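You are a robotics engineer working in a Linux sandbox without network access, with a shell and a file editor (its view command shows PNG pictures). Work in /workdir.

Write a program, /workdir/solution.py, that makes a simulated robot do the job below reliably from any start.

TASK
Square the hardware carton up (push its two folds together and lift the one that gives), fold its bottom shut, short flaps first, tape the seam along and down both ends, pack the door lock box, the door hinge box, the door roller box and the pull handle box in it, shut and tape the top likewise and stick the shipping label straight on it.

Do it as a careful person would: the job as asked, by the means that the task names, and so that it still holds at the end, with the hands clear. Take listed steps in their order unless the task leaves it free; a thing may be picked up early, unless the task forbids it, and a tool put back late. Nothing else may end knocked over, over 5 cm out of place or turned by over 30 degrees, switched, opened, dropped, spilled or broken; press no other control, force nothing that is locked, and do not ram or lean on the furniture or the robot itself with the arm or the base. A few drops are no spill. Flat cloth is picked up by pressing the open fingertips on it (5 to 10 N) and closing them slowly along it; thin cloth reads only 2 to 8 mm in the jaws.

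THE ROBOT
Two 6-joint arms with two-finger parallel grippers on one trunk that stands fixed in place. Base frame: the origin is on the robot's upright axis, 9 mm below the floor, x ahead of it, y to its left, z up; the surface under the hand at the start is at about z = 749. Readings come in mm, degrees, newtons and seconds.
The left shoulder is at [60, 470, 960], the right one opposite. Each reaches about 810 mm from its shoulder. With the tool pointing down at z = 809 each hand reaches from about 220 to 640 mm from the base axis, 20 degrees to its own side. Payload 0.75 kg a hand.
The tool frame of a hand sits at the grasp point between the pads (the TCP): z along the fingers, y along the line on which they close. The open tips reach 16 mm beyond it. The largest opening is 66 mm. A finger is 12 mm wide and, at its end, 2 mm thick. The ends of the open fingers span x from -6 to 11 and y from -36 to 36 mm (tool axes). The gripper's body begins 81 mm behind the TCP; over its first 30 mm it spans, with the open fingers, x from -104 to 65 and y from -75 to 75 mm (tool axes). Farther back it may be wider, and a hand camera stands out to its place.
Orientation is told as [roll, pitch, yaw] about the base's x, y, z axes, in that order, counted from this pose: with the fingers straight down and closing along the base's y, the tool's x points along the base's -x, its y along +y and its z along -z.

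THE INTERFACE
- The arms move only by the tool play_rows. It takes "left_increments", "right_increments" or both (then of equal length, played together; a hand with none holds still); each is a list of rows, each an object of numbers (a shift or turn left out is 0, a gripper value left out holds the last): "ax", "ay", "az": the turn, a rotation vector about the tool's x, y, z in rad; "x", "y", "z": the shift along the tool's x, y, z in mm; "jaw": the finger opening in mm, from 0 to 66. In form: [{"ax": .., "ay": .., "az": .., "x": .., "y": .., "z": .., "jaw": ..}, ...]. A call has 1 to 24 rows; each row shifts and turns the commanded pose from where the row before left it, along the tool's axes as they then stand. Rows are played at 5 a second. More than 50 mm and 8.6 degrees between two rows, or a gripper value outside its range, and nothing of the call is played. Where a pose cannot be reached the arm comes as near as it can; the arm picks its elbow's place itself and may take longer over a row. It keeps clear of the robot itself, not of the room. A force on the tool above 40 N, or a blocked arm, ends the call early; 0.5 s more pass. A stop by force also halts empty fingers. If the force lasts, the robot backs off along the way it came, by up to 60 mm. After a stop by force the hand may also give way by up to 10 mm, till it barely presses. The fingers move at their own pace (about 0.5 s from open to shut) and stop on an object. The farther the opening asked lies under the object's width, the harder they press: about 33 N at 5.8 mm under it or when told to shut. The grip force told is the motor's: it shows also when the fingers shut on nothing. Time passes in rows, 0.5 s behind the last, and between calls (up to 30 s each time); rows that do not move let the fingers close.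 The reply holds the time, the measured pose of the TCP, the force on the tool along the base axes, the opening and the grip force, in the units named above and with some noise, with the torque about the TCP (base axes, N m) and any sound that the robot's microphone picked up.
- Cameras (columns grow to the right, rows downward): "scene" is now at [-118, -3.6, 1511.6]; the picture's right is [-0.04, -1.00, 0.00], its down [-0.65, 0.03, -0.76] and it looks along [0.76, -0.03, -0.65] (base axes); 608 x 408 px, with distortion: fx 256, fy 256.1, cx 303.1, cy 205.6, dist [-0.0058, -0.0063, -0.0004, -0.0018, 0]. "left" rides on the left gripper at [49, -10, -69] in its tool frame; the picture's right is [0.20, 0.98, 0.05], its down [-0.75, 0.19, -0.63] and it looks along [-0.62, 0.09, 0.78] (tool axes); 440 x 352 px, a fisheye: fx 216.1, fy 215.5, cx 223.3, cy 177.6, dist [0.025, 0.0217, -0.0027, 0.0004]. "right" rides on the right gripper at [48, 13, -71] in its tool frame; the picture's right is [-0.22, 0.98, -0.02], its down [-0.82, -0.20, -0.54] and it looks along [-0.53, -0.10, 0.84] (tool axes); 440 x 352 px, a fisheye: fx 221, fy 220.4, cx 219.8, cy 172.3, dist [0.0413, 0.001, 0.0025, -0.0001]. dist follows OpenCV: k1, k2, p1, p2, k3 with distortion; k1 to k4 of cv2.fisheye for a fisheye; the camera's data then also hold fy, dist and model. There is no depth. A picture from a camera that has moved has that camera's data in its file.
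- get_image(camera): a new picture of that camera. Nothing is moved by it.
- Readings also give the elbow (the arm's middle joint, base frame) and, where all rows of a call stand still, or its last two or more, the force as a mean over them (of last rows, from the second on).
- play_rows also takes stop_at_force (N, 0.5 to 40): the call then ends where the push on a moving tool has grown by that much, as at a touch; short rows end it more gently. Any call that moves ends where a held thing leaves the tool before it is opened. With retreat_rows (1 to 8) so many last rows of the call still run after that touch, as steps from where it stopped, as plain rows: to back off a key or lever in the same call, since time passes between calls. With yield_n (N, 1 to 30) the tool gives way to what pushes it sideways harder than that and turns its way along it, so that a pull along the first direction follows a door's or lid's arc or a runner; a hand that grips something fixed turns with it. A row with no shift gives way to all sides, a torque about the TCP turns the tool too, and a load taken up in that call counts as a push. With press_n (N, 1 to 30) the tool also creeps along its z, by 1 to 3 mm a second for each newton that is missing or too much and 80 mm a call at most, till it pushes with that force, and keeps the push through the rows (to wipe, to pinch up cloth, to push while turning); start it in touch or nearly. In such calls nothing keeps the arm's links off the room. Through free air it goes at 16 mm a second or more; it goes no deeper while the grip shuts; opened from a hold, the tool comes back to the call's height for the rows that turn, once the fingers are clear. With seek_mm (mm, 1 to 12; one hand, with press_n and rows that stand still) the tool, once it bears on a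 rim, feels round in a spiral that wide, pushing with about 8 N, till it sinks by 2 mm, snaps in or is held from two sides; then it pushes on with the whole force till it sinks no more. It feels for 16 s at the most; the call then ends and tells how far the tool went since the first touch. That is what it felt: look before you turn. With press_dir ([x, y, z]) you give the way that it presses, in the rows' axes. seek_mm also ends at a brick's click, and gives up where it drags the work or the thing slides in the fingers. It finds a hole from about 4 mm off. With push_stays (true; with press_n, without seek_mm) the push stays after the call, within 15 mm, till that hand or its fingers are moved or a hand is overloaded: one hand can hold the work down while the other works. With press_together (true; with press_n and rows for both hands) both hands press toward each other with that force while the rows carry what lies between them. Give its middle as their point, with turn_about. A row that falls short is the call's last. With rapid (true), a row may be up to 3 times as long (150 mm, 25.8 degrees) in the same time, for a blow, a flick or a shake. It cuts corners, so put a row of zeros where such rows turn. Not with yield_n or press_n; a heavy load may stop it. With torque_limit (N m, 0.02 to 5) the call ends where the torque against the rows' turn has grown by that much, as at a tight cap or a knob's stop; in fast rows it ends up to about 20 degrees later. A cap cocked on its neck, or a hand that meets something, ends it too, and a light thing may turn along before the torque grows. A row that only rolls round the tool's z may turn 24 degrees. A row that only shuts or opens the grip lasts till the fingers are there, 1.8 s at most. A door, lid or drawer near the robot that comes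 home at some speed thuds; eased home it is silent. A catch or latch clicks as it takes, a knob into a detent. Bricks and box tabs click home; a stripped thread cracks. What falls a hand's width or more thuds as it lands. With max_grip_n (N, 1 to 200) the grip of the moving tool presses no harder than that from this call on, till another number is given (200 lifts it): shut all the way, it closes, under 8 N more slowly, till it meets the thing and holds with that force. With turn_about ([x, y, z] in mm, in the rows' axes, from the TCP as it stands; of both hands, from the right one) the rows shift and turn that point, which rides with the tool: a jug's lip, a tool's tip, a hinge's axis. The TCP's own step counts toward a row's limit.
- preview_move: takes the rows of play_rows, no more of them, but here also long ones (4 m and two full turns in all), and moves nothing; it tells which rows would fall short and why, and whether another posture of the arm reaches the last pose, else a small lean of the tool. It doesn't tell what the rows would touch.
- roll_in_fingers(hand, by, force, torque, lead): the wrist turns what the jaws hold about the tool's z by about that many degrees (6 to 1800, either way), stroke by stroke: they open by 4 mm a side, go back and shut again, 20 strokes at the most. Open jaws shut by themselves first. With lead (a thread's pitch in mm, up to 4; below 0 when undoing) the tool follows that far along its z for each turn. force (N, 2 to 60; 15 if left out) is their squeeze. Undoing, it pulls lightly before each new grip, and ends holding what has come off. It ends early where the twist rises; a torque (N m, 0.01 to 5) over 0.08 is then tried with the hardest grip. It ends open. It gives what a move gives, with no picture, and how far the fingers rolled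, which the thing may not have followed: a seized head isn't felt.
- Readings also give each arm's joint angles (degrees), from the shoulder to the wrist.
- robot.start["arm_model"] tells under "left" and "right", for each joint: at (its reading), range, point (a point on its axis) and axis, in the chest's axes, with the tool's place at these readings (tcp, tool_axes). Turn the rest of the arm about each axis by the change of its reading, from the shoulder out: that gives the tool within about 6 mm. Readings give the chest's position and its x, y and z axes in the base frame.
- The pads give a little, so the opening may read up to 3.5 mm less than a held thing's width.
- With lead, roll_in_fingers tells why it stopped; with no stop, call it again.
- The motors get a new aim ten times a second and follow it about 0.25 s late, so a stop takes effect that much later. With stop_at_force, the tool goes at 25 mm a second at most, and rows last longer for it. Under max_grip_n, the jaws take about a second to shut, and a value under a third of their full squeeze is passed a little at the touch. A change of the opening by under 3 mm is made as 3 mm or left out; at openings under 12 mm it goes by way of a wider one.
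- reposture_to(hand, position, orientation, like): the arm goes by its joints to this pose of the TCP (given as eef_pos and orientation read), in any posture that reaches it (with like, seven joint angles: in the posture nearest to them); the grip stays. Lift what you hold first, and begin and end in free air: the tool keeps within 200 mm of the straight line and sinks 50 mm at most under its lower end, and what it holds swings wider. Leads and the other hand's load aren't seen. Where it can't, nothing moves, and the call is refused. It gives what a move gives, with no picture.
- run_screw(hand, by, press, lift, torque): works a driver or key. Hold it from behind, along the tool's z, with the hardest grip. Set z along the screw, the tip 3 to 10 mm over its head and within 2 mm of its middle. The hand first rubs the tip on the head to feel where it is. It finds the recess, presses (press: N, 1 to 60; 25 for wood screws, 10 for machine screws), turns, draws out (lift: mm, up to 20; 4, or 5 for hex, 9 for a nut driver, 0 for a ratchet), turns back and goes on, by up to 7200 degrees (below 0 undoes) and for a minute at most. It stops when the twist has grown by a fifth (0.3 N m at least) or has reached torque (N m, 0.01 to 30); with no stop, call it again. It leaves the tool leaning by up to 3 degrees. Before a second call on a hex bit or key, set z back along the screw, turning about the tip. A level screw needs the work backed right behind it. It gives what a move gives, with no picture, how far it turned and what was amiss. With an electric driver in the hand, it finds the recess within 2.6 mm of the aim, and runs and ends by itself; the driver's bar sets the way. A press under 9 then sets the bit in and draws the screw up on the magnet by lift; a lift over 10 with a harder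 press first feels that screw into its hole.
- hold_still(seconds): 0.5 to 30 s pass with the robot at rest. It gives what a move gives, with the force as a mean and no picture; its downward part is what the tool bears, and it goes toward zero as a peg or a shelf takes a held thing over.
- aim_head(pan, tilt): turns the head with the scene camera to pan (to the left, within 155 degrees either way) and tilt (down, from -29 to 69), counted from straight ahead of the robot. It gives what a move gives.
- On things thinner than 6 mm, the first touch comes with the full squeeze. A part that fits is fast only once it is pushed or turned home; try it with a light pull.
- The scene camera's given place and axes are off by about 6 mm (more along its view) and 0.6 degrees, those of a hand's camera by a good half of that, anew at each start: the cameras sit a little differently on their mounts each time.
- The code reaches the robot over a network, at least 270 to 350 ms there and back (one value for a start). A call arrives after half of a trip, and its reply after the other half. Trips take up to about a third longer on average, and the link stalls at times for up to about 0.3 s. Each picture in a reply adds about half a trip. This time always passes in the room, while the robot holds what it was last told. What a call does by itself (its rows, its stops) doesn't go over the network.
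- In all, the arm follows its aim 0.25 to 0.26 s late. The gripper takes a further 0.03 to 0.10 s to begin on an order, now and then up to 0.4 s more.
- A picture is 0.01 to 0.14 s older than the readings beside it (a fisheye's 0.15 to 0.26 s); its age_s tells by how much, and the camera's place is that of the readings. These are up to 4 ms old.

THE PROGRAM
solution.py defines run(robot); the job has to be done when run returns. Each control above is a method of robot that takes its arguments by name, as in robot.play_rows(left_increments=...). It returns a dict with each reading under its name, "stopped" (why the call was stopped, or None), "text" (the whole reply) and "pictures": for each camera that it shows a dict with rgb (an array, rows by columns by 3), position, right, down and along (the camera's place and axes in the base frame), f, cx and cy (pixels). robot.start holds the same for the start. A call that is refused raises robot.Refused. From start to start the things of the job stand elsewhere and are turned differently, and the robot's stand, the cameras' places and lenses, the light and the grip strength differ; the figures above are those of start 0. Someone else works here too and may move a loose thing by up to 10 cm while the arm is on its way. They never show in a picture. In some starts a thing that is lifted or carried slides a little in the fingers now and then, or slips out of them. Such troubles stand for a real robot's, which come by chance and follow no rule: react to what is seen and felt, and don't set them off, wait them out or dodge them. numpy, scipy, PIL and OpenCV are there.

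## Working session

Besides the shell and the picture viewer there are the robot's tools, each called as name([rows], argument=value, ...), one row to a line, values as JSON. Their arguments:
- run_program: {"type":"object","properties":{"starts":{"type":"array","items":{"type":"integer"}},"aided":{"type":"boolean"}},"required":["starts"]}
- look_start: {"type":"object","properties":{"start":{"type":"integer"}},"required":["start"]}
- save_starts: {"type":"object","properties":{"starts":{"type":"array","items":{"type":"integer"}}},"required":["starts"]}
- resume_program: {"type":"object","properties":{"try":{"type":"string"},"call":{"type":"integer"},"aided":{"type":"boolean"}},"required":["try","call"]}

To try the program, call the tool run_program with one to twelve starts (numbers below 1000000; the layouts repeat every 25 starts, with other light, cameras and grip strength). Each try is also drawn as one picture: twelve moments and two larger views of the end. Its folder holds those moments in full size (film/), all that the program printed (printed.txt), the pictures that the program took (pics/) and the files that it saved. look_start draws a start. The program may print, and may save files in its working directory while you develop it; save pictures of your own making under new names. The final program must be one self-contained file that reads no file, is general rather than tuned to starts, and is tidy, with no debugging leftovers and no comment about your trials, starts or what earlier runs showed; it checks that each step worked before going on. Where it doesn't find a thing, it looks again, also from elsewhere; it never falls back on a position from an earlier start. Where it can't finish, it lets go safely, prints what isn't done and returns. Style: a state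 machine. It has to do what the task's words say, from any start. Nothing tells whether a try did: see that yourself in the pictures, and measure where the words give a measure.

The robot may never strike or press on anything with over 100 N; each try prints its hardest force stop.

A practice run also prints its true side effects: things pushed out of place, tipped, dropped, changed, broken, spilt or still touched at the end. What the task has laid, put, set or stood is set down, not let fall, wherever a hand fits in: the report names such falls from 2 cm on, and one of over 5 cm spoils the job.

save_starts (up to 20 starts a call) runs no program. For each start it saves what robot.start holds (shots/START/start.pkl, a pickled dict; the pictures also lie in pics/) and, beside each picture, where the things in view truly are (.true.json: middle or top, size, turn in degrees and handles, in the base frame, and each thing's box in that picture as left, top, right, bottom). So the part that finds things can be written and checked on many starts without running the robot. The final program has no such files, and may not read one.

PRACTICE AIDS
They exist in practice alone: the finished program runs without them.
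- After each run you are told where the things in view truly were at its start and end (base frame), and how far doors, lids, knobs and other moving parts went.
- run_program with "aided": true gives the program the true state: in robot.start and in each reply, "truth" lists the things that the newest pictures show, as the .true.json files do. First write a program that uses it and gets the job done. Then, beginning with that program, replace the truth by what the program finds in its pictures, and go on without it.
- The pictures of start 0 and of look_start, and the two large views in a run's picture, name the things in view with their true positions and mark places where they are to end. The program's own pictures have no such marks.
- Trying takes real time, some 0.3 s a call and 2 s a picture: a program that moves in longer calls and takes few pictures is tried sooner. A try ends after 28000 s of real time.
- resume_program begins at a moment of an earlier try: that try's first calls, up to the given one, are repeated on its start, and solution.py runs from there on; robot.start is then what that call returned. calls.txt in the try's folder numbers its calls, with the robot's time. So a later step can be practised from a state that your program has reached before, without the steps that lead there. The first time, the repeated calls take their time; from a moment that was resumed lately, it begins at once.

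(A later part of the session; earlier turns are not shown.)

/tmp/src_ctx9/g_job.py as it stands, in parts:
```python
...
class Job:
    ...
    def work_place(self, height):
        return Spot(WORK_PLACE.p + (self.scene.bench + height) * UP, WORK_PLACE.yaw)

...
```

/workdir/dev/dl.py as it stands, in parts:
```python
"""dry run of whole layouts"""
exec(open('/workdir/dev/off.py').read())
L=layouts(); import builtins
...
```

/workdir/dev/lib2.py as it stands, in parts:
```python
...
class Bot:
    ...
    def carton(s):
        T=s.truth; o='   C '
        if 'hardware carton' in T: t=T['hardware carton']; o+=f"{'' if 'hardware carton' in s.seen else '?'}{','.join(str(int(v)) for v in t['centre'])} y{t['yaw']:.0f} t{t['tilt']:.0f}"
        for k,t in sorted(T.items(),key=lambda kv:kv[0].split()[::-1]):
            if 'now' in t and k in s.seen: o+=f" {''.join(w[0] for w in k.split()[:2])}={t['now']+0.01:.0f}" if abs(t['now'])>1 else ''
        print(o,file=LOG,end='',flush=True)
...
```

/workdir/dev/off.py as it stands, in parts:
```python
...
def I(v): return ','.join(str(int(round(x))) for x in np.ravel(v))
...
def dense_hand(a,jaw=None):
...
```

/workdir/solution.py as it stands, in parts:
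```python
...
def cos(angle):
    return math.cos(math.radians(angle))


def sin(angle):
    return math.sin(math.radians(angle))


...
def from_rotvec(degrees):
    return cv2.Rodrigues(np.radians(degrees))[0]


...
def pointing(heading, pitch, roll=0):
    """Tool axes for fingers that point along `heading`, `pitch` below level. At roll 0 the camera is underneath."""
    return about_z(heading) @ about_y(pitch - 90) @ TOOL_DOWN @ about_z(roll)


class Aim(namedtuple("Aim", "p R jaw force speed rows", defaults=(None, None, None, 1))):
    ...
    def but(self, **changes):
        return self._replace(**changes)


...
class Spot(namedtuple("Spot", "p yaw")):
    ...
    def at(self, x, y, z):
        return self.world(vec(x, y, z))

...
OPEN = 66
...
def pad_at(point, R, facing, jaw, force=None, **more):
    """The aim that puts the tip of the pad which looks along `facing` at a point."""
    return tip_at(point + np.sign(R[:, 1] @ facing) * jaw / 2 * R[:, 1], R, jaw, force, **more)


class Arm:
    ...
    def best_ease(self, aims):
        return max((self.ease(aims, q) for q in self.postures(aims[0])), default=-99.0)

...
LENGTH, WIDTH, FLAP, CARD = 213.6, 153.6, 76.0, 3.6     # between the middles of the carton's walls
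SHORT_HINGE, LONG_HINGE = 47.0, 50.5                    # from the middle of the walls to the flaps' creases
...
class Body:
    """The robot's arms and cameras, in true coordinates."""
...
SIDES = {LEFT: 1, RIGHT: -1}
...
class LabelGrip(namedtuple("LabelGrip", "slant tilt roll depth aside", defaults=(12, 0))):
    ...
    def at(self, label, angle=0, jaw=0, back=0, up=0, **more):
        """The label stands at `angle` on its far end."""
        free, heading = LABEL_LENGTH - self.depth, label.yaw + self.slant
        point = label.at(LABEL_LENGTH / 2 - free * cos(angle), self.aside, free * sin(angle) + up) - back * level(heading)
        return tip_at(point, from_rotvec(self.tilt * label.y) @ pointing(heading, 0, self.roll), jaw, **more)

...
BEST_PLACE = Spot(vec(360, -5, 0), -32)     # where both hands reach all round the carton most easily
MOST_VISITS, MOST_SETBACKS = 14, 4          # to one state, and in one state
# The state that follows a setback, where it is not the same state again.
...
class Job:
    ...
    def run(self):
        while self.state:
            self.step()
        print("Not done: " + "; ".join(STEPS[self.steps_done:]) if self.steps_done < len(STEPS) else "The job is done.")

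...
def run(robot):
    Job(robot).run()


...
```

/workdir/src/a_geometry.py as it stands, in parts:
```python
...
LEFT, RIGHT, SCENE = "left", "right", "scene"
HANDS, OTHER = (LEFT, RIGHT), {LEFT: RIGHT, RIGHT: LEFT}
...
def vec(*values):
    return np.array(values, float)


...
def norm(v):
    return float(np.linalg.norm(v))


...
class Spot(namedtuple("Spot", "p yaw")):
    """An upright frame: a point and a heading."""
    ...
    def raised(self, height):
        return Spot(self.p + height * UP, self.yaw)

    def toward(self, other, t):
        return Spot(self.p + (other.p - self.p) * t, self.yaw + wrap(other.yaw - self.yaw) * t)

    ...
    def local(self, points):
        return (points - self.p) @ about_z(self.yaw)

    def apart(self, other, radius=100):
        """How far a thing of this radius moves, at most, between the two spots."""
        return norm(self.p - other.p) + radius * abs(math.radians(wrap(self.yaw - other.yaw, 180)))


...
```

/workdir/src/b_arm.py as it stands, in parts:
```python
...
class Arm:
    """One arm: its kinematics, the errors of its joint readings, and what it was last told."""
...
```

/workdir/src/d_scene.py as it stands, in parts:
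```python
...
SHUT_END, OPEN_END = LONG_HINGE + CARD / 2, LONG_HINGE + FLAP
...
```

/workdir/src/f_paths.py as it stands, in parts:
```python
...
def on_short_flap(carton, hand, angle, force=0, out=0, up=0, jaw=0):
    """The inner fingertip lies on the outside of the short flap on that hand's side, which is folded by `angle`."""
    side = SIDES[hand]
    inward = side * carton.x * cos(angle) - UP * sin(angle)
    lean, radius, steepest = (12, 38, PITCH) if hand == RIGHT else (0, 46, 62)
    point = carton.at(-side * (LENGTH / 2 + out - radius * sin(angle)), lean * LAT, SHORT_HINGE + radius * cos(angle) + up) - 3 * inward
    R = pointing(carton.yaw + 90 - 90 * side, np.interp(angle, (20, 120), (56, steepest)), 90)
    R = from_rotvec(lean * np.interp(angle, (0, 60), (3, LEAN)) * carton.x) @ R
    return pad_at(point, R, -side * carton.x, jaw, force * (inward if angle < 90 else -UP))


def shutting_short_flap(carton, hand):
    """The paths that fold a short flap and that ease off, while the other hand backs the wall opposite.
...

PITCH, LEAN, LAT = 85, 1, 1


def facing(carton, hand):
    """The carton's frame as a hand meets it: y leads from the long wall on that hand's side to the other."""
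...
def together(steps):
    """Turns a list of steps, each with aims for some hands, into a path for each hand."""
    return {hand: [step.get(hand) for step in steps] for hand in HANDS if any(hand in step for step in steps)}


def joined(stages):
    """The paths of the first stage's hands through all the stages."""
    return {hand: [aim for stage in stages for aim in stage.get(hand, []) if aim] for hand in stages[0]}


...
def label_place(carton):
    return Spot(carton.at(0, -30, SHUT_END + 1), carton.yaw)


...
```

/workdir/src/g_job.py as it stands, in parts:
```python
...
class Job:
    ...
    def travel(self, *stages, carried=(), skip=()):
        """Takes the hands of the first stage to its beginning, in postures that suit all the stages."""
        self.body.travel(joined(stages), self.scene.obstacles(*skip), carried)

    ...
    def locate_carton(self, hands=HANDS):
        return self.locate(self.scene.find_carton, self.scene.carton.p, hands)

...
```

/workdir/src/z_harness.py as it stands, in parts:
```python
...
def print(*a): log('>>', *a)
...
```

```bash
cd /workdir && ./rg 102_start3 59 112 150; python3 - <<'E'
s=open('/workdir/src/f_paths.py').read()
s=s.replace("lean, radius, steepest = (12, 38, PITCH) if hand == RIGHT else (0, 46, 62)","lean, radius, steepest = (12, 38, 88) if hand == RIGHT else (0, 46, 62)").replace("lean * LAT","lean").replace("np.interp(angle, (0, 60), (3, LEAN))","np.interp(angle, (0, 60, 130), (3, 1.7, 0.4))").replace("PITCH, LEAN, LAT = 85, 1, 1\n\n\n","")
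open('/workdir/src/f_paths.py','w').write(s)
exec(open('/workdir/dev/off.py').read())
arm=Arm(RIGHT)
def flapclear(a,c):
    P=c.local(dense_hand(a)); 
    d=np.c_[np.maximum(abs(P[:,0])-107,0),np.maximum(P[:,2]-OPEN_END,0)]
    return [round(float(np.min(np.where(d.any(1),np.hypot(np.linalg.norm(d,axis=1),np.maximum(75-s*P[:,1],0)),75-s*P[:,1])))) for s in (-1,1)]
c=Spot(vec(360,-5,745+OPEN_END),-32)
for h in HANDS:
  A=joined(shutting_short_flap(c,h))[RIGHT]
  print(' '.join(f"{norm(a.p-200*a.R[:,2]-arm.shoulder):.0f}({I(flapclear(a,c))})" for a in A))
E
```

```text
--- 102_start3
== make_room @59 t=101
== slide_flat @59 t=101
#60 |l 421,159,958 |r 433,-9,960 e-3,1,1 f-9,-12,-3 (slr31) {flat -1,-2 0°}
#64 |l 512,173,801 |r 512,-8,803 (slr34) {flat -1,-4 1°}
#68 |l 483,204,797 e-3,1,-5 |r 486,22,797 e0,-1,-5 C 488,111,753 y-84 w2
== slide_flat @68 t=118
#69 |l 396,190,958 |r 415,15,958 (slr37) {flat -1,-1 0°}
#73 |l 468,197,801 |r 510,22,805 e2,0,3 (slr40) {flat -1,-2 1°}
#77 |l 464,147,800 |r 425,-29,800 e0,-2,-2 C 476,89,753 y-91 w2
== slide_flat @77 t=131
#78 |l 364,147,958 |r 377,-39,956 e2,-2,-3 (slr43) {flat -1,-1 0°}
== plan_squaring @81 t=133
== make_room @81 t=133
== slide_flat @81 t=133
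#82 |l 388,170,961 |r 404,-10,960 f-8,-12,-3 (slr46) {flat -1,-2 0°}
#86 |l 476,178,802 |r 476,-4,804 (slr49) {flat -2,-3 1°}
#90 |l 472,209,799 e-3,1,-3 |r 475,26,798 e0,-1,-4 C 475,117,753 y-91 w2
== slide_flat @90 t=150
#91 |l 384,195,959 |r 406,21,956 e0,1,-3 (slr52) {flat -1,-2 0°}
#95 |l 458,204,802 |r 491,26,805 e2,0,3 f-12,-14,2 (slr55) {flat -1,-3 1°}
#99 |l 485,148,800 |r 455,-31,800 e0,-2,-2 C 472,62,753 y-109 w2
== slide_flat @99 t=163
#100 |l 386,143,958 |r 397,-36,958 (slr58) {flat -2,-2 0°}
#104 |l 471,152,802 g9.2 |r 472,-31,804 f-9,-9,2 (slr61) {flat -2,-2 1°}
#108 |l 470,120,800 |r 470,-62,800 e1,-2,-2 C 472,31,752 y-111 w2
== slide_flat @108 t=175
#109 |l 388,119,958 |r 394,-63,958 f8,10,1 (slr64) {flat -1,-2 0°}
== square @112 t=177
566(69,68) 533(9,60) 526(-1,58) 526(-1,58) 526(-1,58) 526(-1,58) 526(-1,58) 526(-1,58) 526(-1,58) 526(-1,58) 533(9,60) 566(69,68)
583(73,68) 563(43,61) 555(31,58) 560(30,58) 559(31,58) 557(20,57) 558(8,57) 559(0,57) 562(2,52) 567(5,40) 572(10,29) 578(13,19) 576(13,13) 578(13,19) 570(9,33) 562(2,52) 578(31,57) 572(64,62)
```

```bash
cd /workdir && ./ed f <<'E'
    lean, radius, steepest = (12, 38, 88)
...
    return pad_at(point, R, -side * carton.x, jaw
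=>
    radius, steepest, leans = (38, 88, (8, 12, 32)) if hand == RIGHT else (46, 62, (0, 0, 0))
    height = radius * cos(angle) + up
    point = carton.at(-side * (LENGTH / 2 + out - radius * sin(angle)), 18, SHORT_HINGE + height) - 3 * inward
    R = pointing(carton.yaw + 90 - 90 * side, np.interp(angle, (20, 120), (56, steepest)), 90)
    R = from_rotvec(np.interp(height, (-25, 0, 38), leans) * carton.x) @ R
    return pad_at(point, R, -side * carton.x, jaw
E
python3 - <<'E'
exec(open('/workdir/dev/off.py').read())
def flapclear(a,c):
    P=c.local(dense_hand(a)); 
    d=np.c_[np.maximum(abs(P[:,0])-107,0),np.maximum(P[:,2]-OPEN_END,0)]
    return [round(float(np.min(np.where(d.any(1),np.hypot(np.linalg.norm(d,axis=1),np.maximum(75-s*P[:,1],0)),75-s*P[:,1])))) for s in (-1,1)]
c=Spot(vec(360,-5,745+OPEN_END),-32)
for k in HANDS:
 arm=Arm(k)
 for h in HANDS:
  A=joined(shutting_short_flap(c,h))[k]
  print(k,' '.join(f"{norm(a.p-200*a.R[:,2]-arm.shoulder):.0f}({I(flapclear(a,c))})" for a in A), round(arm.best_ease(A)))
E
cat > dev/x.py <<'E'
_move=Body.move
def extra(self):
    def move(s,paths,*a,**k):
        n=max(map(len,paths.values()))
        if n<9 or DEV['state']!='fold_short_flaps': return _move(s,paths,*a,**k)
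        for i,j in ((0,7),(7,9),(9,11),(11,20)):
            if i<n: _move(s,{h:p[i:j] for h,p in paths.items()},*a,**k)
    Body.move=move; self.run()
E
./mk resume=102_start0:152 extra=x until=take_gun,finish away; sed -i 's/MOST_VISITS, MOST_SETBACKS = 14, 4/MOST_VISITS, MOST_SETBACKS = 14, 0/' solution.py
```

```text
left 407(94,62) 390(83,51) 401(79,44) 409(77,42) 417(74,38) 424(64,27) 430(52,15) 432(40,3) 433(29,-8) 432(22,-8) 433(25,-8) 36
left 407(94,62) 370(70,44) 380(57,30) 380(57,30) 380(57,30) 380(57,30) 380(57,30) 380(57,30) 380(57,30) 380(57,30) 380(57,30) 380(57,30) 380(57,30) 370(70,44) 407(94,62) 31
right 582(73,62) 609(46,53) 603(33,50) 603(33,50) 603(33,50) 603(33,50) 603(33,50) 603(33,50) 603(33,50) 603(33,50) 609(46,53) 582(73,62) -99
right 598(79,62) 577(50,55) 570(39,52) 567(36,52) 561(35,52) 557(21,52) 558(10,51) 564(5,51) 574(10,48) 573(11,40) 571(12,31) 572(13,22) 570(12,17) 572(13,22) 571(12,34) 574(10,48) 521(3,52) 587(68,56) 6
```

```bash
cd /workdir && ./ed f <<'E'
    radius, steepest, leans = (38, 88
...
    return pad_at(point, R, -side * carton.x, jaw
=>
    radius, aside, steepest, leans = (38, 18, 88, (38, 22, 12, 8)) if hand == RIGHT else (46, 2, 62, (0, 0, 0, 0))
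    point = carton.at(-side * (LENGTH / 2 + out - radius * sin(angle)), aside, SHORT_HINGE + radius * cos(angle) + up) - 3 * inward
    R = pointing(carton.yaw + 90 - 90 * side, np.interp(angle, (20, 120), (56, steepest)), 90)
    R = from_rotvec(np.interp(angle, (0, 60, 90, 130), leans) * carton.x) @ R
    return pad_at(point, R, -side * carton.x, jaw
====
((30, 50), (14, -50), (0, -50)))
=>
((26, 20), (14, -48), (0, -48)))
====
[on_flap(0, 0, 30, 50), on_flap(0, 0, 16).but(speed=100), *fold]
=>
[on_flap(0, 0, 26, 20), on_flap(0, 0, 14), *fold]
E
./mk resume=102_start0:152 extra=x until=take_gun,finish away; sed -i 's/MOST_VISITS, MOST_SETBACKS = 14, 4/MOST_VISITS, MOST_SETBACKS = 14, 0/' solution.py
```

```text
(no output)
```

resume_program(try="102_start0", call=152, aided=true)

```text
start 0: the program ran to its end; ended at 294 s after 15 calls; force stops 0; side effects: none; picture: runs/103_start0/film.png
truly, at the start (base frame, mm): hardware carton middle [376.0, 124.0, 751.0], turned -56.0 degrees; door lock box middle [589.0, 417.0, 767.0], turned 0.0 degrees; hardware carton inside top [339.0, 99.0, 827.0], turned -56.0 degrees; door hinge box middle [386.0, 393.0, 764.0], turned -174.0 degrees; door roller box middle [343.0, 304.0, 768.0], turned -27.0 degrees; pull handle box middle [615.0, 177.0, 763.0], turned 74.0 degrees; shipping label middle [466.0, -204.0, 824.0], turned -78.0 degrees; hardware carton back bottom flap middle [385.0, -50.0, 760.0], turned to 0.0 degrees (shut 90.0, open 0.0); hardware carton back wall middle [459.0, -1.0, 760.0], turned to 178.0 degrees (shut 90.0, open 0.0); hardware carton front bottom flap middle [302.0, 75.0, 751.0], turned to 0.0 degrees (shut 90.0, open 0.0); hardware carton left bottom flap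 middle [289.0, 102.0, 757.0], turned to 0.0 degrees (shut 90.0, open 0.0); hardware carton left wall middle [359.0, 149.0, 757.0], turned to 2.0 degrees (shut 90.0, open 0.0); label feeder middle [491.0, -199.0, 786.0], turned -78.0 degrees; hardware carton back top flap middle [533.0, 48.0, 760.0], turned to 0.0 degrees (shut 90.0, open 0.0); hardware carton left top flap middle [430.0, 196.0, 757.0], turned to 0.0 degrees (shut 90.0, open 0.0); hardware carton front top flap middle [450.0, 173.0, 751.0], turned to 0.0 degrees (shut 90.0, open 0.0)
truly, at the end (base frame, mm): hardware carton middle [320.0, -51.0, 875.0], turned -32.0 degrees; door lock box middle [589.0, 417.0, 767.0], turned 0.0 degrees; door hinge box middle [386.0, 393.0, 764.0], turned -174.0 degrees; door roller box middle [432.0, 494.0, 768.0], turned -89.0 degrees; pull handle box middle [290.0, 495.0, 763.0], turned -178.0 degrees; shipping label middle [466.0, -204.0, 824.0], turned -78.0 degrees; hardware carton left bottom flap middle [272.0, 69.0, 960.0], turned to 0.4 degrees (shut 90.0, open 0.0); hardware carton front bottom flap middle [320.0, -51.0, 964.0], turned to 0.0 degrees (shut 90.0, open 0.0); hardware carton back bottom flap middle [405.0, 77.0, 964.0], turned to -0.5 degrees (shut 90.0, open 0.0); hardware carton left wall middle [271.0, 69.0, 875.0], turned to 88.2 degrees (shut 90.0, open 0.0); hardware carton right bottom flap middle [453.0, -43.0, 960.0], turned to 0.0 degrees (shut 90.0, open 0.0); hardware carton back wall middle [405.0, 77.0, 875.0], turned to 91.8 degrees (shut 90.0, open 0.0); hardware carton right wall middle [453.0, -43.0, 875.0], turned to 88.2 degrees (shut 90.0, open 0.0); hardware carton left top flap middle [272.0, 69.0, 790.0], turned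 to 0.2 degrees (shut 90.0, open 0.0); hardware carton front top flap middle [320.0, -51.0, 786.0], turned to 0.1 degrees (shut 90.0, open 0.0)
truly, parts that move: hardware carton back bottom flap turns from 90 (shut) to 0 (open) degrees: 0 at the start, -0.5 to 1.1 on the way, -0.5 at the end; hardware carton back wall turns from 90 (shut) to 0 (open) degrees: 178 at the start, 45 to 178 on the way, 91.8 at the end; hardware carton front bottom flap turns from 90 (shut) to 0 (open) degrees: 0 at the start, 0 to 0 on the way, 0 at the end; hardware carton left bottom flap turns from 90 (shut) to 0 (open) degrees: 0 at the start, 0 to 0.4 on the way, 0.4 at the end; hardware carton left wall turns from 90 (shut) to 0 (open) degrees: 2 at the start, 2 to 135 on the way, 88.2 at the end; hardware carton back top flap turns from 90 (shut) to 0 (open) degrees: 0 at the start, 0 to 0.5 on the way, 0.5 at the end; hardware carton left top flap turns from 90 (shut) to 0 (open) degrees: 0 at the start, 0 to 0.3 on the way, 0.2 at the end; hardware carton front top flap turns from 90 (shut) to 0 (open) degrees: 0 at the start, 0 to 0.1 on the way, 0.1 at the end
```

```bash
cd /workdir && ./rg 103_start0 0 300; ./sm 103
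```

```text
--- 103_start0

== fold_short_flaps @152 t=274
#153 |l 272,153,1050 |r 274,-133,1051 C 362,13,875 y-32 w88 (slr0) {carton 4,-2 -0° s-4 13,3,3,2}
#157 |l 273,152,1050
#158 |l 260,170,1083
#159 |l 250,185,1157
#160 |l 227,218,1179
#162 |r 275,-132,1051
#163 |r 263,-152,1085
#164 |r 252,-166,1160
#165 |r 231,-200,1180
== finish @166 t=291
== end t=291 cpu=1
--- 103_start0: fold_short@152 
 >>fold_short: the right hand cannot work at [524. -62. 976.] finish@166 == end t=291 cpu=1 
```

```bash
cd /workdir && ./ed f <<'E'
(38, 22, 12, 8))
=>
(48, 22, 12, 8))
====
out=0, up=0, jaw=0):
    """The inner
=>
out=0, up=0):
    """The inner
====
    return pad_at(point, R, -side * carton.x, jaw
=>
    jaw = np.interp(angle, (10, 60, 105, 135, 150), (0, OPEN, OPEN, 34, 22)) * (hand == RIGHT)
    return pad_at(point, R, -side * carton.x, jaw
====
carton, hand, jaw=OPEN * (hand == RIGHT))
=>
carton, hand)
====
        fold += [on_flap(120, 6, jaw=50)
...
    inward = SIDES[other]
=>
        fold += [on_flap(120, 6).but(jaw=OPEN), on_flap(135, 5).but(jaw=50), on_flap(148, 4).but(rows=3)]
        ease = [on_flap(135, 2), on_flap(115, 1), on_flap(90), on_flap(90, up=50), on_flap(0, out=-30, up=60)]
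E
cat > dev/fc.py <<'E'
exec(open('/workdir/dev/off.py').read())
def flapclear(a,c):
    P=c.local(dense_hand(a)); 
    d=np.c_[np.maximum(abs(P[:,0])-107,0),np.maximum(P[:,2]-OPEN_END,0)]
    return [round(float(np.min(np.where(d.any(1),np.hypot(np.linalg.norm(d,axis=1),np.maximum(75-s*P[:,1],0)),75-s*P[:,1])))) for s in (-1,1)]
c=Spot(vec(360,-5,745+OPEN_END),-32)
for k in HANDS:
 arm=Arm(k)
 for h in HANDS:
  A=joined(shutting_short_flap(c,h))[k]
  print(k,' '.join(dict.fromkeys(f"{norm(a.p-200*a.R[:,2]-arm.shoulder):.0f}({I(flapclear(a,c))})" for a in A)), round(arm.best_ease(A)), round(min(c.local(dense_hand(a))[:,2].min() for a in A)))
E
python3 dev/fc.py
./mk resume=102_start0:152 extra=x until=take_gun,finish away; sed -i 's/MOST_VISITS, MOST_SETBACKS = 14, 4/MOST_VISITS, MOST_SETBACKS = 14, 0/' solution.py
```

```text
Traceback (most recent call last):
  File "/workdir/dev/fc.py", line 10, in <module>
    A=joined(shutting_short_flap(c,h))[k]
             ~~~~~~~~~~~~~~~~~~~^^^^^
  File "/workdir/src/f_paths.py", line 112, in shutting_short_flap
    other: [above, beside.but(speed=100), *(backing.but(force=max(0, -aim.force @ inward) * inward) for aim in fold)]},
           ^^^^^^^^^^^^^^^^^^^^^^^^^^^^^^^^^^^^^^^^^^^^^^^^^^^^^^^^^^^^^^^^^^^^^^^^^^^^^^^^^^^^^^^^^^^^^^^^^^^^^^^^^^
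  File "/workdir/src/f_paths.py", line 112, in <genexpr>
    other: [above, beside.but(speed=100), *(backing.but(force=max(0, -aim.force @ inward) * inward) for aim in fold)]},
                                                                                  ^^^^^^
NameError: name 'inward' is not defined
```

```bash
cd /workdir && python3 - <<'E'
s=open('/workdir/src/f_paths.py').read()
s=s.replace("on_flap(0, out=-30, up=60)] * carton.x","on_flap(0, out=-30, up=60)]\n    inward = SIDES[other] * carton.x")
open('/workdir/src/f_paths.py','w').write(s)
E
sed -n '/^def on_short_flap/,/^def facing/p' src/f_paths.py; python3 dev/fc.py
./mk resume=102_start0:152 extra=x until=take_gun,finish away; sed -i 's/MOST_VISITS, MOST_SETBACKS = 14, 4/MOST_VISITS, MOST_SETBACKS = 14, 0/' solution.py
```

```text
def on_short_flap(carton, hand, angle, force=0, out=0, up=0):
    """The inner fingertip lies on the outside of the short flap on that hand's side, which is folded by `angle`."""
    side = SIDES[hand]
    inward = side * carton.x * cos(angle) - UP * sin(angle)
    radius, aside, steepest, leans = (38, 18, 88, (48, 22, 12, 8)) if hand == RIGHT else (46, 2, 62, (0, 0, 0, 0))
    point = carton.at(-side * (LENGTH / 2 + out - radius * sin(angle)), aside, SHORT_HINGE + radius * cos(angle) + up) - 3 * inward
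    R = pointing(carton.yaw + 90 - 90 * side, np.interp(angle, (20, 120), (56, steepest)), 90)
    R = from_rotvec(np.interp(angle, (0, 60, 90, 130), leans) * carton.x) @ R
    jaw = np.interp(angle, (10, 60, 105, 135, 150), (0, OPEN, OPEN, 34, 22)) * (hand == RIGHT)
    return pad_at(point, R, -side * carton.x, jaw, force * (inward if angle < 90 else -UP))


def shutting_short_flap(carton, hand):
    """The paths that fold a short flap and that ease off, while the other hand backs the wall opposite.

    The left hand stays on its flap. The right one pinches its flap toward the wall, so that it stays down by itself.
    """
    other = OTHER[hand]
    on_flap = functools.partial(on_short_flap, carton, hand)
    above, beside, backing = (on_short_flap(carton, other, 0, 0, out, up) for out, up in ((26, 20), (14, -48), (0, -48)))
    fold = [on_flap(0), *(on_flap(angle, 4 + angle / 40) for angle in range(15, 106, 15))]
    if hand == LEFT:
        fold, ease = [*fold[:-1], on_flap(100, 7)], [on_flap(95, 2)]
    else:
        fold += [on_flap(120, 6).but(jaw=OPEN), on_flap(135, 5).but(jaw=50), on_flap(148, 4).but(rows=3)]
        ease = [on_flap(135, 2), on_flap(115, 1), on_flap(90), on_flap(90, up=50), on_flap(0, out=-30, up=60)]
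    inward = SIDES[other] * carton.x
    return ({hand: [on_flap(0, 0, 26, 20), on_flap(0, 0, 14), *fold],
             other: [above, beside.but(speed=100), *(backing.but(force=max(0, -aim.force @ inward) * inward) for aim in fold)]},
            {hand: ease, other: [None, None, beside, above] if hand == RIGHT else [beside, above]})


def facing(carton, hand):
left 403(75,71) 401(68,64) 410(63,55) 418(61,48) 426(59,39) 433(56,28) 438(52,17) 441(40,9) 441(29,8) 441(22,8) 441(25,8) 37 41
left 403(75,71) 381(63,45) 391(57,31) 33 44
right 530(50,60) 510(9,55) 504(-16,52) 31 25
right 530(50,60) 519(27,55) 512(21,52) 525(23,49) 536(17,44) 546(12,45) 558(10,51) 565(5,51) 574(10,48) 572(11,40) 571(12,31) 572(13,22) 570(12,17) 571(11,34) 590(35,51) 516(21,57) 14 15
```

```bash
cd /workdir && sed -i 's/np.interp(angle, (20, 120), (56, steepest))/np.interp(angle, (0, 110), (44, steepest))/' src/f_paths.py && python3 dev/fc.py | tail -2
./mk resume=102_start0:152 extra=x until=take_gun,finish away; sed -i 's/MOST_VISITS, MOST_SETBACKS = 14, 4/MOST_VISITS, MOST_SETBACKS = 14, 0/' solution.py
```

```text
right 561(65,60) 544(34,55) 537(20,52) 22 16
right 561(65,60) 551(42,55) 544(32,52) 539(30,49) 543(21,44) 549(14,44) 559(11,51) 564(5,51) 572(10,48) 570(11,41) 571(12,31) 572(13,22) 570(12,17) 570(11,35) 589(36,51) 543(24,56) 15 15
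```

resume_program(try="102_start0", call=152, aided=true)

```text
start 0: the program ran to its end; ended at 371 s after 45 calls; force stops 0; side effects: hp carton front bottom is still touched; hp carton back bottom is still touched; picture: runs/104_start0/film.png
truly, at the start (base frame, mm): hardware carton middle [376.0, 124.0, 751.0], turned -56.0 degrees; door lock box middle [589.0, 417.0, 767.0], turned 0.0 degrees; hardware carton inside top [339.0, 99.0, 827.0], turned -56.0 degrees; door hinge box middle [386.0, 393.0, 764.0], turned -174.0 degrees; door roller box middle [343.0, 304.0, 768.0], turned -27.0 degrees; pull handle box middle [615.0, 177.0, 763.0], turned 74.0 degrees; shipping label middle [466.0, -204.0, 824.0], turned -78.0 degrees; hardware carton back bottom flap middle [385.0, -50.0, 760.0], turned to 0.0 degrees (shut 90.0, open 0.0); hardware carton back wall middle [459.0, -1.0, 760.0], turned to 178.0 degrees (shut 90.0, open 0.0); hardware carton front bottom flap middle [302.0, 75.0, 751.0], turned to 0.0 degrees (shut 90.0, open 0.0); hardware carton left bottom flap middle [289.0, 102.0, 757.0], turned to 0.0 degrees (shut 90.0, open 0.0); hardware carton left wall middle [359.0, 149.0, 757.0], turned to 2.0 degrees (shut 90.0, open 0.0); label feeder middle [491.0, -199.0, 786.0], turned -78.0 degrees; hardware carton back top flap middle [533.0, 48.0, 760.0], turned to 0.0 degrees (shut 90.0, open 0.0); hardware carton left top flap middle [430.0, 196.0, 757.0], turned to 0.0 degrees (shut 90.0, open 0.0); hardware carton front top flap middle [450.0, 173.0, 751.0], turned to 0.0 degrees (shut 90.0, open 0.0)
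truly, at the end (base frame, mm): hardware carton middle [323.0, -65.0, 875.0], turned -27.0 degrees; door lock box middle [589.0, 417.0, 767.0], turned 0.0 degrees; hardware carton inside top [358.0, 4.0, 920.0], turned -27.0 degrees; door hinge box middle [386.0, 393.0, 764.0], turned -174.0 degrees; door roller box middle [432.0, 494.0, 768.0], turned -89.0 degrees; pull handle box middle [290.0, 495.0, 763.0], turned -178.0 degrees; shipping label middle [466.0, -204.0, 824.0], turned -78.0 degrees; hardware carton back bottom flap middle [381.0, 35.0, 926.0], turned to 90.3 degrees (shut 90.0, open 0.0); hardware carton front bottom flap middle [340.0, -31.0, 926.0], turned to 89.5 degrees (shut 90.0, open 0.0); hardware carton left bottom flap middle [299.0, 32.0, 922.0], turned to 90.0 degrees (shut 90.0, open 0.0); hardware carton right bottom flap middle [422.0, -28.0, 922.0], turned to 90.0 degrees (shut 90.0, open 0.0); hardware carton back wall middle [398.0, 69.0, 875.0], turned to 92.6 degrees (shut 90.0, open 0.0); hardware carton left wall middle [266.0, 51.0, 875.0], turned to 87.4 degrees (shut 90.0, open 0.0); hardware carton right wall middle [456.0, -47.0, 875.0], turned to 87.4 degrees (shut 90.0, open 0.0); hardware carton back top flap middle [399.0, 71.0, 786.0], turned to -3.0 degrees (shut 90.0, open 0.0); hardware carton front top flap middle [324.0, -62.0, 786.0], turned to 4.9 degrees (shut 90.0, open 0.0)
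truly, parts that move: hardware carton back bottom flap turns from 90 (shut) to 0 (open) degrees: 0 at the start, -0.5 to 90.3 on the way, 90.3 at the end; hardware carton back wall turns from 90 (shut) to 0 (open) degrees: 178 at the start, 88.6 to 178 on the way, 92.6 at the end; hardware carton front bottom flap turns from 90 (shut) to 0 (open) degrees: 0 at the start, 0 to 90.3 on the way, 89.5 at the end; hardware carton left bottom flap turns from 90 (shut) to 0 (open) degrees: 0 at the start, 0 to 106.7 on the way, 90 at the end; hardware carton left wall turns from 90 (shut) to 0 (open) degrees: 2 at the start, 2 to 91.4 on the way, 87.4 at the end; hardware carton back top flap turns from 90 (shut) to 0 (open) degrees: 0 at the start, -3 to 5.4 on the way, -3 at the end; hardware carton left top flap turns from 90 (shut) to 0 (open) degrees: 0 at the start, 0 to 0.2 on the way, 0.2 at the end; hardware carton front top flap turns from 90 (shut) to 0 (open) degrees: 0 at the start, -3 to 4.9 on the way, 4.9 at the end
```

```bash
cd /workdir && ./rg 104_start0 0 300; ./sm 104
```

```text
--- 104_start0

== fold_short_flaps @152 t=274
#153 |l 272,153,1050 |r 273,-132,1051 C 362,13,875 y-32 w88 (slr0) {carton 5,-2 -0° s-4 14,3,4,2}
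#157 |l 252,85,987 |r 494,-46,984 e3,-1,3 (slr3) {carton 4,-1 0° s-2 14,9,2,1}
#161 |l 274,70,919 |r 466,-26,931 f-9,-14,1 C 366,10,875 y-32 w91 rb=65
#162 |l 274,70,919 |r 463,-27,919 f-10,-12,3 rb=91
#163 |l 274,70,919 |r 464,-29,908 e6,-5,3 rb=114 bt=3
#164 |l 274,70,919 |r 459,-24,893 f6,6,9 rb=146
#166 |l 251,84,991 |r 443,-14,1022 C 370,8,875 y-32 w89 rb=88
== fold_short_flaps @166 t=304
#167 |l 271,154,1053 |r 274,-131,1054 (slr6) {carton 3,-1 -0° s0 15,-1,88,2}
#171 |l 258,81,986 |r 500,-52,985 e2,-3,4 (slr9) {carton 3,0 0° s0 16,-3,90,2}
#175 |l 315,47,944 e0,2,-4 f-8,10,2 |r 470,-32,912 e-6,2,0 C 363,3,875 y-28 w87 lb=66
#176 |l 319,45,920 e-2,3,-5 |r 472,-31,912 e-4,3,0 lb=96
#177 |l 319,45,911 e-3,3,-6 |r 472,-31,912 e-4,3,0 lb=107
#179 |l 322,43,920 |r 496,-45,979 lb=96
== fold_long_flaps @179 t=325
#180 |r 280,-135,1051 (sr12) {carton 0,1 -0° s0 85,-1,85,2}
#183 |r 347,-100,1025
#184 |r 378,-12,984 fb=43
#185 |l 258,73,1044 e-2,-1,2 |r 393,5,928 e4,-2,0 f3,1,17 C 367,7,875 y-28 w87 fb=90 lb=90 bt=5 ft=-3
#186 |r 375,-33,928 f2,0,14 C 363,7,875 y-27 w87 bt=1 ft=1
#187 |l 271,146,1051 (sl14) {carton 1,-4 -1° s0 86,95,90,-1}
#190 |l 381,109,1026
#191 |l 352,17,984 e-1,-3,1 bb=44
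#192 |l 344,2,929 e4,2,1 f-8,11,18 bb=90
#193 |l 343,-1,930 f-7,9,19 |r 364,-86,998 e-2,3,-1 C 360,2,875 y-27 w87 bt=-3 ft=5
#194 |r 271,-139,1053 (sr16) {carton 3,5 -2° s0 85,94,94,94}
== take_gun @196 t=366
== end t=366 cpu=3
--- 104_start0: fold_short@152 fold_short@166 fold_long@179 take_gun@196 == end t=366 cpu=3 
```

```bash
cd /workdir && ./ed f <<'E'
def turning_over(carton, goal):
=>
def shifting(carton, goal):
    """Both hands clasp the carton and slide it to the goal."""
    clasp = functools.partial(clasping, roll=180, pitch=20)
    return together([clasp(carton, out=50), clasp(carton, out=12), clasp(carton, speed=30), clasp(carton, 5, rows=4),
                     clasp(goal, 5, speed=40), clasp(goal, 5, rows=3), clasp(goal, rows=3), clasp(goal, out=50)])


def turning_over(carton, goal):
====
on_flap(90, up=50), on_flap(0, out=-30, up=60)]
=>
on_flap(90, up=20), on_flap(0, out=-30, up=60)]
E
./ed g <<'E'
    def has_moved(self, find, spot):
=>
    def placed_carton(self):
        """Finds the carton, and slides it back to the work place if it has strayed."""
        carton = self.locate_carton()
        goal = self.work_place.raised(carton.p[2] - self.work_place.p[2])
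        for _ in range(3):
            if carton.apart(goal) > 28:
                self.travel(shifting(carton, goal))
                self.body.move(shifting(carton, goal))
                self.scene.carton = carton.toward(goal, 0.7)
                carton = self.locate_carton()
        return carton

    def has_moved(self, find, spot):
====
        body, scene, carton = self.body, self.scene, self.locate_carton()
        if max(scene.flaps[1::2]) > 30:
=>
        body, scene, carton = self.body, self.scene, self.placed_carton()
        if max(scene.flaps[1::2]) > 30:
====
        scene, carton = self.scene, self.locate_carton()
        if max(scene.flaps[1::2]) < -17:
=>
        scene, carton = self.scene, self.placed_carton()
        if max(scene.flaps[1::2]) < -17:
====
label_place(self.locate_carton()), scene.label
=>
label_place(self.placed_carton()), scene.label
E
./mk away
```

```text
(no output)
```

run_program(starts=[25,26,28,37], aided=true)

```text
start 25: the program ran to its end; ended at 427 s after 242 calls; force stops 0; side effects: none; picture: runs/105_start25/film.png
truly, at the start (base frame, mm): hardware carton middle [376.0, 124.0, 751.0], turned -56.0 degrees; door lock box middle [589.0, 417.0, 767.0], turned 0.0 degrees; hardware carton inside top [339.0, 99.0, 827.0], turned -56.0 degrees; door hinge box middle [386.0, 393.0, 764.0], turned -174.0 degrees; door roller box middle [343.0, 303.0, 768.0], turned -27.0 degrees; pull handle box middle [615.0, 177.0, 763.0], turned 74.0 degrees; shipping label middle [465.0, -204.0, 824.0], turned -78.0 degrees; hardware carton back bottom flap middle [385.0, -50.0, 760.0], turned to 0.0 degrees (shut 90.0, open 0.0); hardware carton front bottom flap middle [302.0, 75.0, 751.0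], turned to 0.0 degrees (shut 90.0, open 0.0); hardware carton back wall middle [459.0, -1.0, 760.0], turned to 178.0 degrees (shut 90.0, open 0.0); hardware carton left bottom flap middle [289.0, 102.0, 757.0], turned to 0.0 degrees (shut 90.0, open 0.0); hardware carton left wall middle [359.0, 149.0, 757.0], turned to 2.0 degrees (shut 90.0, open 0.0); hardware carton back top flap middle [533.0, 48.0, 760.0], turned to 0.0 degrees (shut 90.0, open 0.0); hardware carton front top flap middle [450.0, 173.0, 751.0], turned to 0.0 degrees (shut 90.0, open 0.0); hardware carton left top flap middle [430.0, 196.0, 757.0], turned to 0.0 degrees (shut 90.0, open 0.0); label feeder middle [491.0, -199.0, 786.0], turned -78.0 degrees
truly, at the end (base frame, mm): hardware carton middle [317.0, -49.0, 875.0], turned -24.0 degrees; door lock box middle [589.0, 417.0, 767.0], turned 0.0 degrees; door hinge box middle [386.0, 393.0, 764.0], turned -174.0 degrees; shipping label middle [465.0, -204.0, 824.0], turned -78.0 degrees; red tape gun middle [442.0, -376.0, 778.0], turned -11.0 degrees; hardware carton back bottom flap middle [385.0, 89.0, 964.0], turned to -1.5 degrees (shut 90.0, open 0.0); label feeder middle [491.0, -199.0, 786.0], turned -78.0 degrees; hardware carton back wall middle [385.0, 88.0, 875.0], turned to 92.6 degrees (shut 90.0, open 0.0); hardware carton left bottom flap middle [253.0, 63.0, 960.0], turned to 0.4 degrees (shut 90.0, open 0.0); hardware carton front bottom flap middle [317.0, -49.0, 964.0], turned to -0.0 degrees (shut 90.0, open 0.0); hardware carton left wall middle [253.0, 63.0, 875.0], turned to 87.4 degrees (shut 90.0, open 0.0); hardware carton back top flap middle [385.0, 88.0, 786.0], turned to 1.1 degrees (shut 90.0, open 0.0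); hardware carton left top flap middle [253.0, 63.0, 790.0], turned to 0.2 degrees (shut 90.0, open 0.0); hardware carton front top flap middle [317.0, -49.0, 786.0], turned to 0.9 degrees (shut 90.0, open 0.0); hardware carton right bottom flap middle [415.0, -7.0, 916.0], turned to 99.6 degrees (shut 90.0, open 0.0); hardware carton right wall middle [449.0, -24.0, 875.0], turned to 87.4 degrees (shut 90.0, open 0.0)
truly, parts that move: hardware carton back bottom flap turns from 90 (shut) to 0 (open) degrees: 0 at the start, -1.5 to 1 on the way, -1.5 at the end; hardware carton front bottom flap turns from 90 (shut) to 0 (open) degrees: 0 at the start, 0 to 0.2 on the way, -0 at the end; hardware carton back wall turns from 90 (shut) to 0 (open) degrees: 178 at the start, 45.4 to 178 on the way, 92.6 at the end; hardware carton left bottom flap turns from 90 (shut) to 0 (open) degrees: 0 at the start, 0 to 0.4 on the way, 0.4 at the end; hardware carton left wall turns from 90 (shut) to 0 (open) degrees: 2 at the start, 2 to 134.6 on the way, 87.4 at the end; hardware carton back top flap turns from 90 (shut) to 0 (open) degrees: 0 at the start, 0 to 1.3 on the way, 1.1 at the end; hardware carton front top flap turns from 90 (shut) to 0 (open) degrees: 0 at the start, 0 to 0.9 on the way, 0.9 at the end; hardware carton left top flap turns from 90 (shut) to 0 (open) degrees: 0 at the start, 0 to 0.3 on the way, 0.2 at the end

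start 26: the program ran to its end; ended at 375 s after 222 calls; force stops 0; side effects: none; picture: runs/105_start26/film.png
truly, at the start (base frame, mm): hardware carton middle [431.0, 23.0, 748.0], turned -96.0 degrees; door lock box middle [670.0, 123.0, 765.0], turned -58.0 degrees; hardware carton inside top [387.0, 27.0, 825.0], turned -96.0 degrees; door hinge box middle [623.0, 259.0, 762.0], turned 69.0 degrees; door roller box middle [460.0, 313.0, 767.0], turned 51.0 degrees; pull handle box middle [365.0, 274.0, 761.0], turned 90.0 degrees; shipping label middle [521.0, -309.0, 821.0], turned -109.0 degrees; hardware carton back bottom flap middle [328.0, -118.0, 757.0], turned to 0.0 degrees (shut 90.0, open 0.0); hardware carton left bottom flap middle [349.0, 61.0, 754.0], turned to 0.0 degrees (shut 90.0, open 0.0); hardware carton front bottom flap middle [343.0, 31.0, 748.0], turned to 0.0 degrees (shut 90.0, open 0.0); hardware carton left wall middle [434.0, 53.0, 754.0], turned to 2.0 degrees (shut 90.0, open 0.0); hardware carton back wall middle [417.0, -126.0, 757.0], turned to 178.0 degrees (shut 90.0, open 0.0); hardware carton left top flap middle [519.0, 45.0, 754.0], turned to 0.0 degrees (shut 90.0, open 0.0); hardware carton front top flap middle [519.0, 14.0, 748.0], turned to 0.0 degrees (shut 90.0, open 0.0); hardware carton back top flap middle [505.0, -135.0, 757.0], turned to 0.0 degrees (shut 90.0, open 0.0)
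truly, at the end (base frame, mm): hardware carton middle [308.0, -54.0, 873.0], turned -47.0 degrees; door lock box middle [574.0, 389.0, 765.0], turned -49.0 degrees; door roller box middle [460.0, 313.0, 767.0], turned 51.0 degrees; pull handle box middle [365.0, 274.0, 761.0], turned 90.0 degrees; shipping label middle [521.0, -309.0, 821.0], turned -109.0 degrees; red tape gun middle [491.0, -506.0, 775.0], turned 32.0 degrees; label feeder middle [545.0, -318.0, 784.0], turned -109.0 degrees; hardware carton right bottom flap middle [451.0, -106.0, 958.0], turned to 1.3 degrees (shut 90.0, open 0.0); hardware carton right wall middle [452.0, -107.0, 873.0], turned to 66.9 degrees (shut 90.0, open 0.0); hardware carton front bottom flap middle [308.0, -54.0, 961.0], turned to 0.2 degrees (shut 90.0, open 0.0); hardware carton left bottom flap middle [309.0, 52.0, 958.0], turned to -0.0 degrees (shut 90.0, open 0.0); hardware carton right top flap middle [452.0, -107.0, 788.0], turned to -0.0 degrees (shut 90.0, open 0.0); hardware carton left wall middle [309.0, 52.0, 873.0], turned to 66.9 degrees (shut 90.0, open 0.0); hardware carton left top flap middle [309.0, 52.0, 788.0], turned to -0.0 degrees (shut 90.0, open 0.0); hardware carton front top flap middle [309.0, -54.0, 784.0], turned to 1.1 degrees (shut 90.0, open 0.0)
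truly, parts that move: hardware carton back bottom flap turns from 90 (shut) to 0 (open) degrees: 0 at the start, -1 to 0.6 on the way, -0.5 at the end; hardware carton left bottom flap turns from 90 (shut) to 0 (open) degrees: 0 at the start, 0 to 0 on the way, -0 at the end; hardware carton front bottom flap turns from 90 (shut) to 0 (open) degrees: 0 at the start, -0.7 to 0.2 on the way, 0.2 at the end; hardware carton left wall turns from 90 (shut) to 0 (open) degrees: 2 at the start, 2 to 135 on the way, 66.9 at the end; hardware carton back wall turns from 90 (shut) to 0 (open) degrees: 178 at the start, 45 to 178 on the way, 113.1 at the end; hardware carton left top flap turns from 90 (shut) to 0 (open) degrees: 0 at the start, 0 to 0 on the way, -0 at the end; hardware carton front top flap turns from 90 (shut) to 0 (open) degrees: 0 at the start, 0 to 1.6 on the way, 1.1 at the end; hardware carton back top flap turns from 90 (shut) to 0 (open) degrees: 0 at the start, -0.1 to 0 on the way, -0.1 at the end

start 28: the program ran to its end; ended at 1398 s after 601 calls; force stops 0; side effects: none; picture: runs/105_start28/film.png
truly, at the start (base frame, mm): hardware carton middle [505.0, 159.0, 746.0], turned -84.0 degrees; door lock box middle [404.0, 428.0, 761.0], turned 166.0 degrees; hardware carton inside top [460.0, 154.0, 823.0], turned -84.0 degrees; door hinge box middle [318.0, 133.0, 759.0], turned -104.0 degrees; door roller box middle [641.0, 407.0, 762.0], turned 114.0 degrees; pull handle box middle [534.0, 424.0, 758.0], turned 147.0 degrees; shipping label middle [601.0, -153.0, 820.0], turned -100.0 degrees; hardware carton back bottom flap middle [433.0, 0.0, 756.0], turned to 0.0 degrees (shut 90.0, open 0.0); hardware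 carton back wall middle [521.0, 10.0, 756.0], turned to 178.0 degrees (shut 90.0, open 0.0); hardware carton front bottom flap middle [416.0, 149.0, 746.0], turned to 0.0 degrees (shut 90.0, open 0.0); hardware carton left bottom flap middle [417.0, 179.0, 753.0], turned to 0.0 degrees (shut 90.0, open 0.0); hardware carton left wall middle [501.0, 188.0, 753.0], turned to 2.0 degrees (shut 90.0, open 0.0); hardware carton back top flap middle [609.0, 19.0, 756.0], turned to 0.0 degrees (shut 90.0, open 0.0); hardware carton left top flap middle [586.0, 198.0, 753.0], turned to 0.0 degrees (shut 90.0, open 0.0); label feeder middle [626.0, -158.0, 782.0], turned -100.0 degrees; red tape gun middle [432.0, -348.0, 774.0], turned 50.0 degrees
truly, at the end (base frame, mm): hardware carton middle [349.0, -76.0, 797.0], turned 146.0 degrees; shipping label middle [376.0, -38.0, 850.0], turned -124.0 degrees; red tape gun middle [436.0, -344.0, 774.0], turned 47.0 degrees; hardware carton front top flap middle [370.0, -44.0, 848.0], turned to 90.2 degrees (shut 90.0, open 0.0); hardware carton left top flap middle [448.0, -50.0, 843.0], turned to 90.6 degrees (shut 90.0, open 0.0); hardware carton right top flap middle [334.0, 27.0, 844.0], turned to 89.9 degrees (shut 90.0, open 0.0); hardware carton left wall middle [480.0, -71.0, 797.0], turned to 89.5 degrees (shut 90.0, open 0.0); hardware carton right wall middle [303.0, 48.0, 797.0], turned to 89.5 degrees (shut 90.0, open 0.0); hardware carton back wall middle [434.0, 52.0, 797.0], turned to 90.5 degrees (shut 90.0, open 0.0)
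truly, parts that move: hardware carton back bottom flap turns from 90 (shut) to 0 (open) degrees: 0 at the start, -0.9 to 90.3 on the way, 90 at the end; hardware carton back wall turns from 90 (shut) to 0 (open) degrees: 178 at the start, 45 to 178 on the way, 90.5 at the end; hardware carton front bottom flap turns from 90 (shut) to 0 (open) degrees: 0 at the start, 0 to 90.3 on the way, 90 at the end; hardware carton left bottom flap turns from 90 (shut) to 0 (open) degrees: 0 at the start, 0 to 107.1 on the way, 89.7 at the end; hardware carton left wall turns from 90 (shut) to 0 (open) degrees: 2 at the start, 2 to 135 on the way, 89.5 at the end; hardware carton back top flap turns from 90 (shut) to 0 (open) degrees: 0 at the start, -50 to 90.3 on the way, 90.3 at the end; hardware carton left top flap turns from 90 (shut) to 0 (open) degrees: 0 at the start, 0 to 149.3 on the way, 90.6 at the end; hardware carton right bottom flap turns from 90 (shut) to 0 (open) degrees: -0 at the start, -0 to 149.3 on the way, 89.7 at the end

start 37: the program ran to its end; ended at 964 s after 447 calls; force stops 0; side effects: none; picture: runs/105_start37/film.png
truly, at the start (base frame, mm): door lock box middle [512.0, 333.0, 752.0], turned 121.0 degrees; hardware carton inside top [447.0, 76.0, 814.0], turned -176.0 degrees; door hinge box middle [468.0, 240.0, 750.0], turned -30.0 degrees; door roller box middle [250.0, 337.0, 753.0], turned -87.0 degrees; pull handle box middle [359.0, 246.0, 749.0], turned 104.0 degrees; shipping label middle [497.0, -287.0, 811.0], turned -68.0 degrees; hardware carton back top flap middle [307.0, -67.0, 746.0], turned to 0.0 degrees (shut 90.0, open 0.0); hardware carton back wall middle [301.0, 21.0, 746.0], turned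 to 178.0 degrees (shut 90.0, open 0.0); hardware carton back bottom flap middle [295.0, 110.0, 746.0], turned to 0.0 degrees (shut 90.0, open 0.0); hardware carton right bottom flap middle [265.0, 104.0, 740.0], turned to -0.0 degrees (shut 90.0, open 0.0); hardware carton front top flap middle [456.0, -57.0, 737.0], turned to 0.0 degrees (shut 90.0, open 0.0); hardware carton left bottom flap middle [474.0, 119.0, 744.0], turned to 0.0 degrees (shut 90.0, open 0.0); hardware carton front bottom flap middle [444.0, 120.0, 737.0], turned to 0.0 degrees (shut 90.0, open 0.0); hardware carton left top flap middle [486.0, -51.0, 744.0], turned to 0.0 degrees (shut 90.0, open 0.0); hardware carton left wall middle [480.0, 34.0, 744.0], turned to 2.0 degrees (shut 90.0, open 0.0); label feeder middle [521.0, -277.0, 773.0], turned -68.0 degrees
truly, at the end (base frame, mm): hardware carton middle [346.0, -78.0, 788.0], turned 148.0 degrees; hardware carton inside top [386.0, -14.0, 743.0], turned 148.0 degrees; shipping label middle [366.0, -37.0, 840.0], turned -123.0 degrees; red tape gun middle [454.0, -485.0, 764.0], turned -24.0 degrees; label feeder middle [521.0, -277.0, 773.0], turned -68.0 degrees; hardware carton front top flap middle [366.0, -46.0, 838.0], turned to 90.3 degrees (shut 90.0, open 0.0); hardware carton left top flap middle [442.0, -50.0, 835.0], turned to 90.0 degrees (shut 90.0, open 0.0); hardware carton right top flap middle [327.0, 25.0, 835.0], turned to 90.0 degrees (shut 90.0, open 0.0); hardware carton back wall middle [423.0, 54.0, 788.0], turned to 91.9 degrees (shut 90.0, open 0.0); hardware carton left wall middle [475.0, -69.0, 788.0], turned to 88.1 degrees (shut 90.0, open 0.0)
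truly, parts that move: hardware carton back top flap turns from 90 (shut) to 0 (open) degrees: 0 at the start, -49.4 to 90.3 on the way, 90.3 at the end; hardware carton back wall turns from 90 (shut) to 0 (open) degrees: 178 at the start, 45 to 178 on the way, 91.9 at the end; hardware carton back bottom flap turns from 90 (shut) to 0 (open) degrees: 0 at the start, -1.5 to 90.3 on the way, 90 at the end; hardware carton right bottom flap turns from 90 (shut) to 0 (open) degrees: -0 at the start, -0.1 to 147.3 on the way, 89.9 at the end; hardware carton front top flap turns from 90 (shut) to 0 (open) degrees: 0 at the start, -53.7 to 90.3 on the way, 90.3 at the end; hardware carton left bottom flap turns from 90 (shut) to 0 (open) degrees: 0 at the start, 0 to 101.2 on the way, 89.7 at the end; hardware carton front bottom flap turns from 90 (shut) to 0 (open) degrees: 0 at the start, 0 to 90.3 on the way, 90 at the end; hardware carton left top flap turns from 90 (shut) to 0 (open) degrees: 0 at the start, 0 to 147.1 on the way, 90 at the end
```

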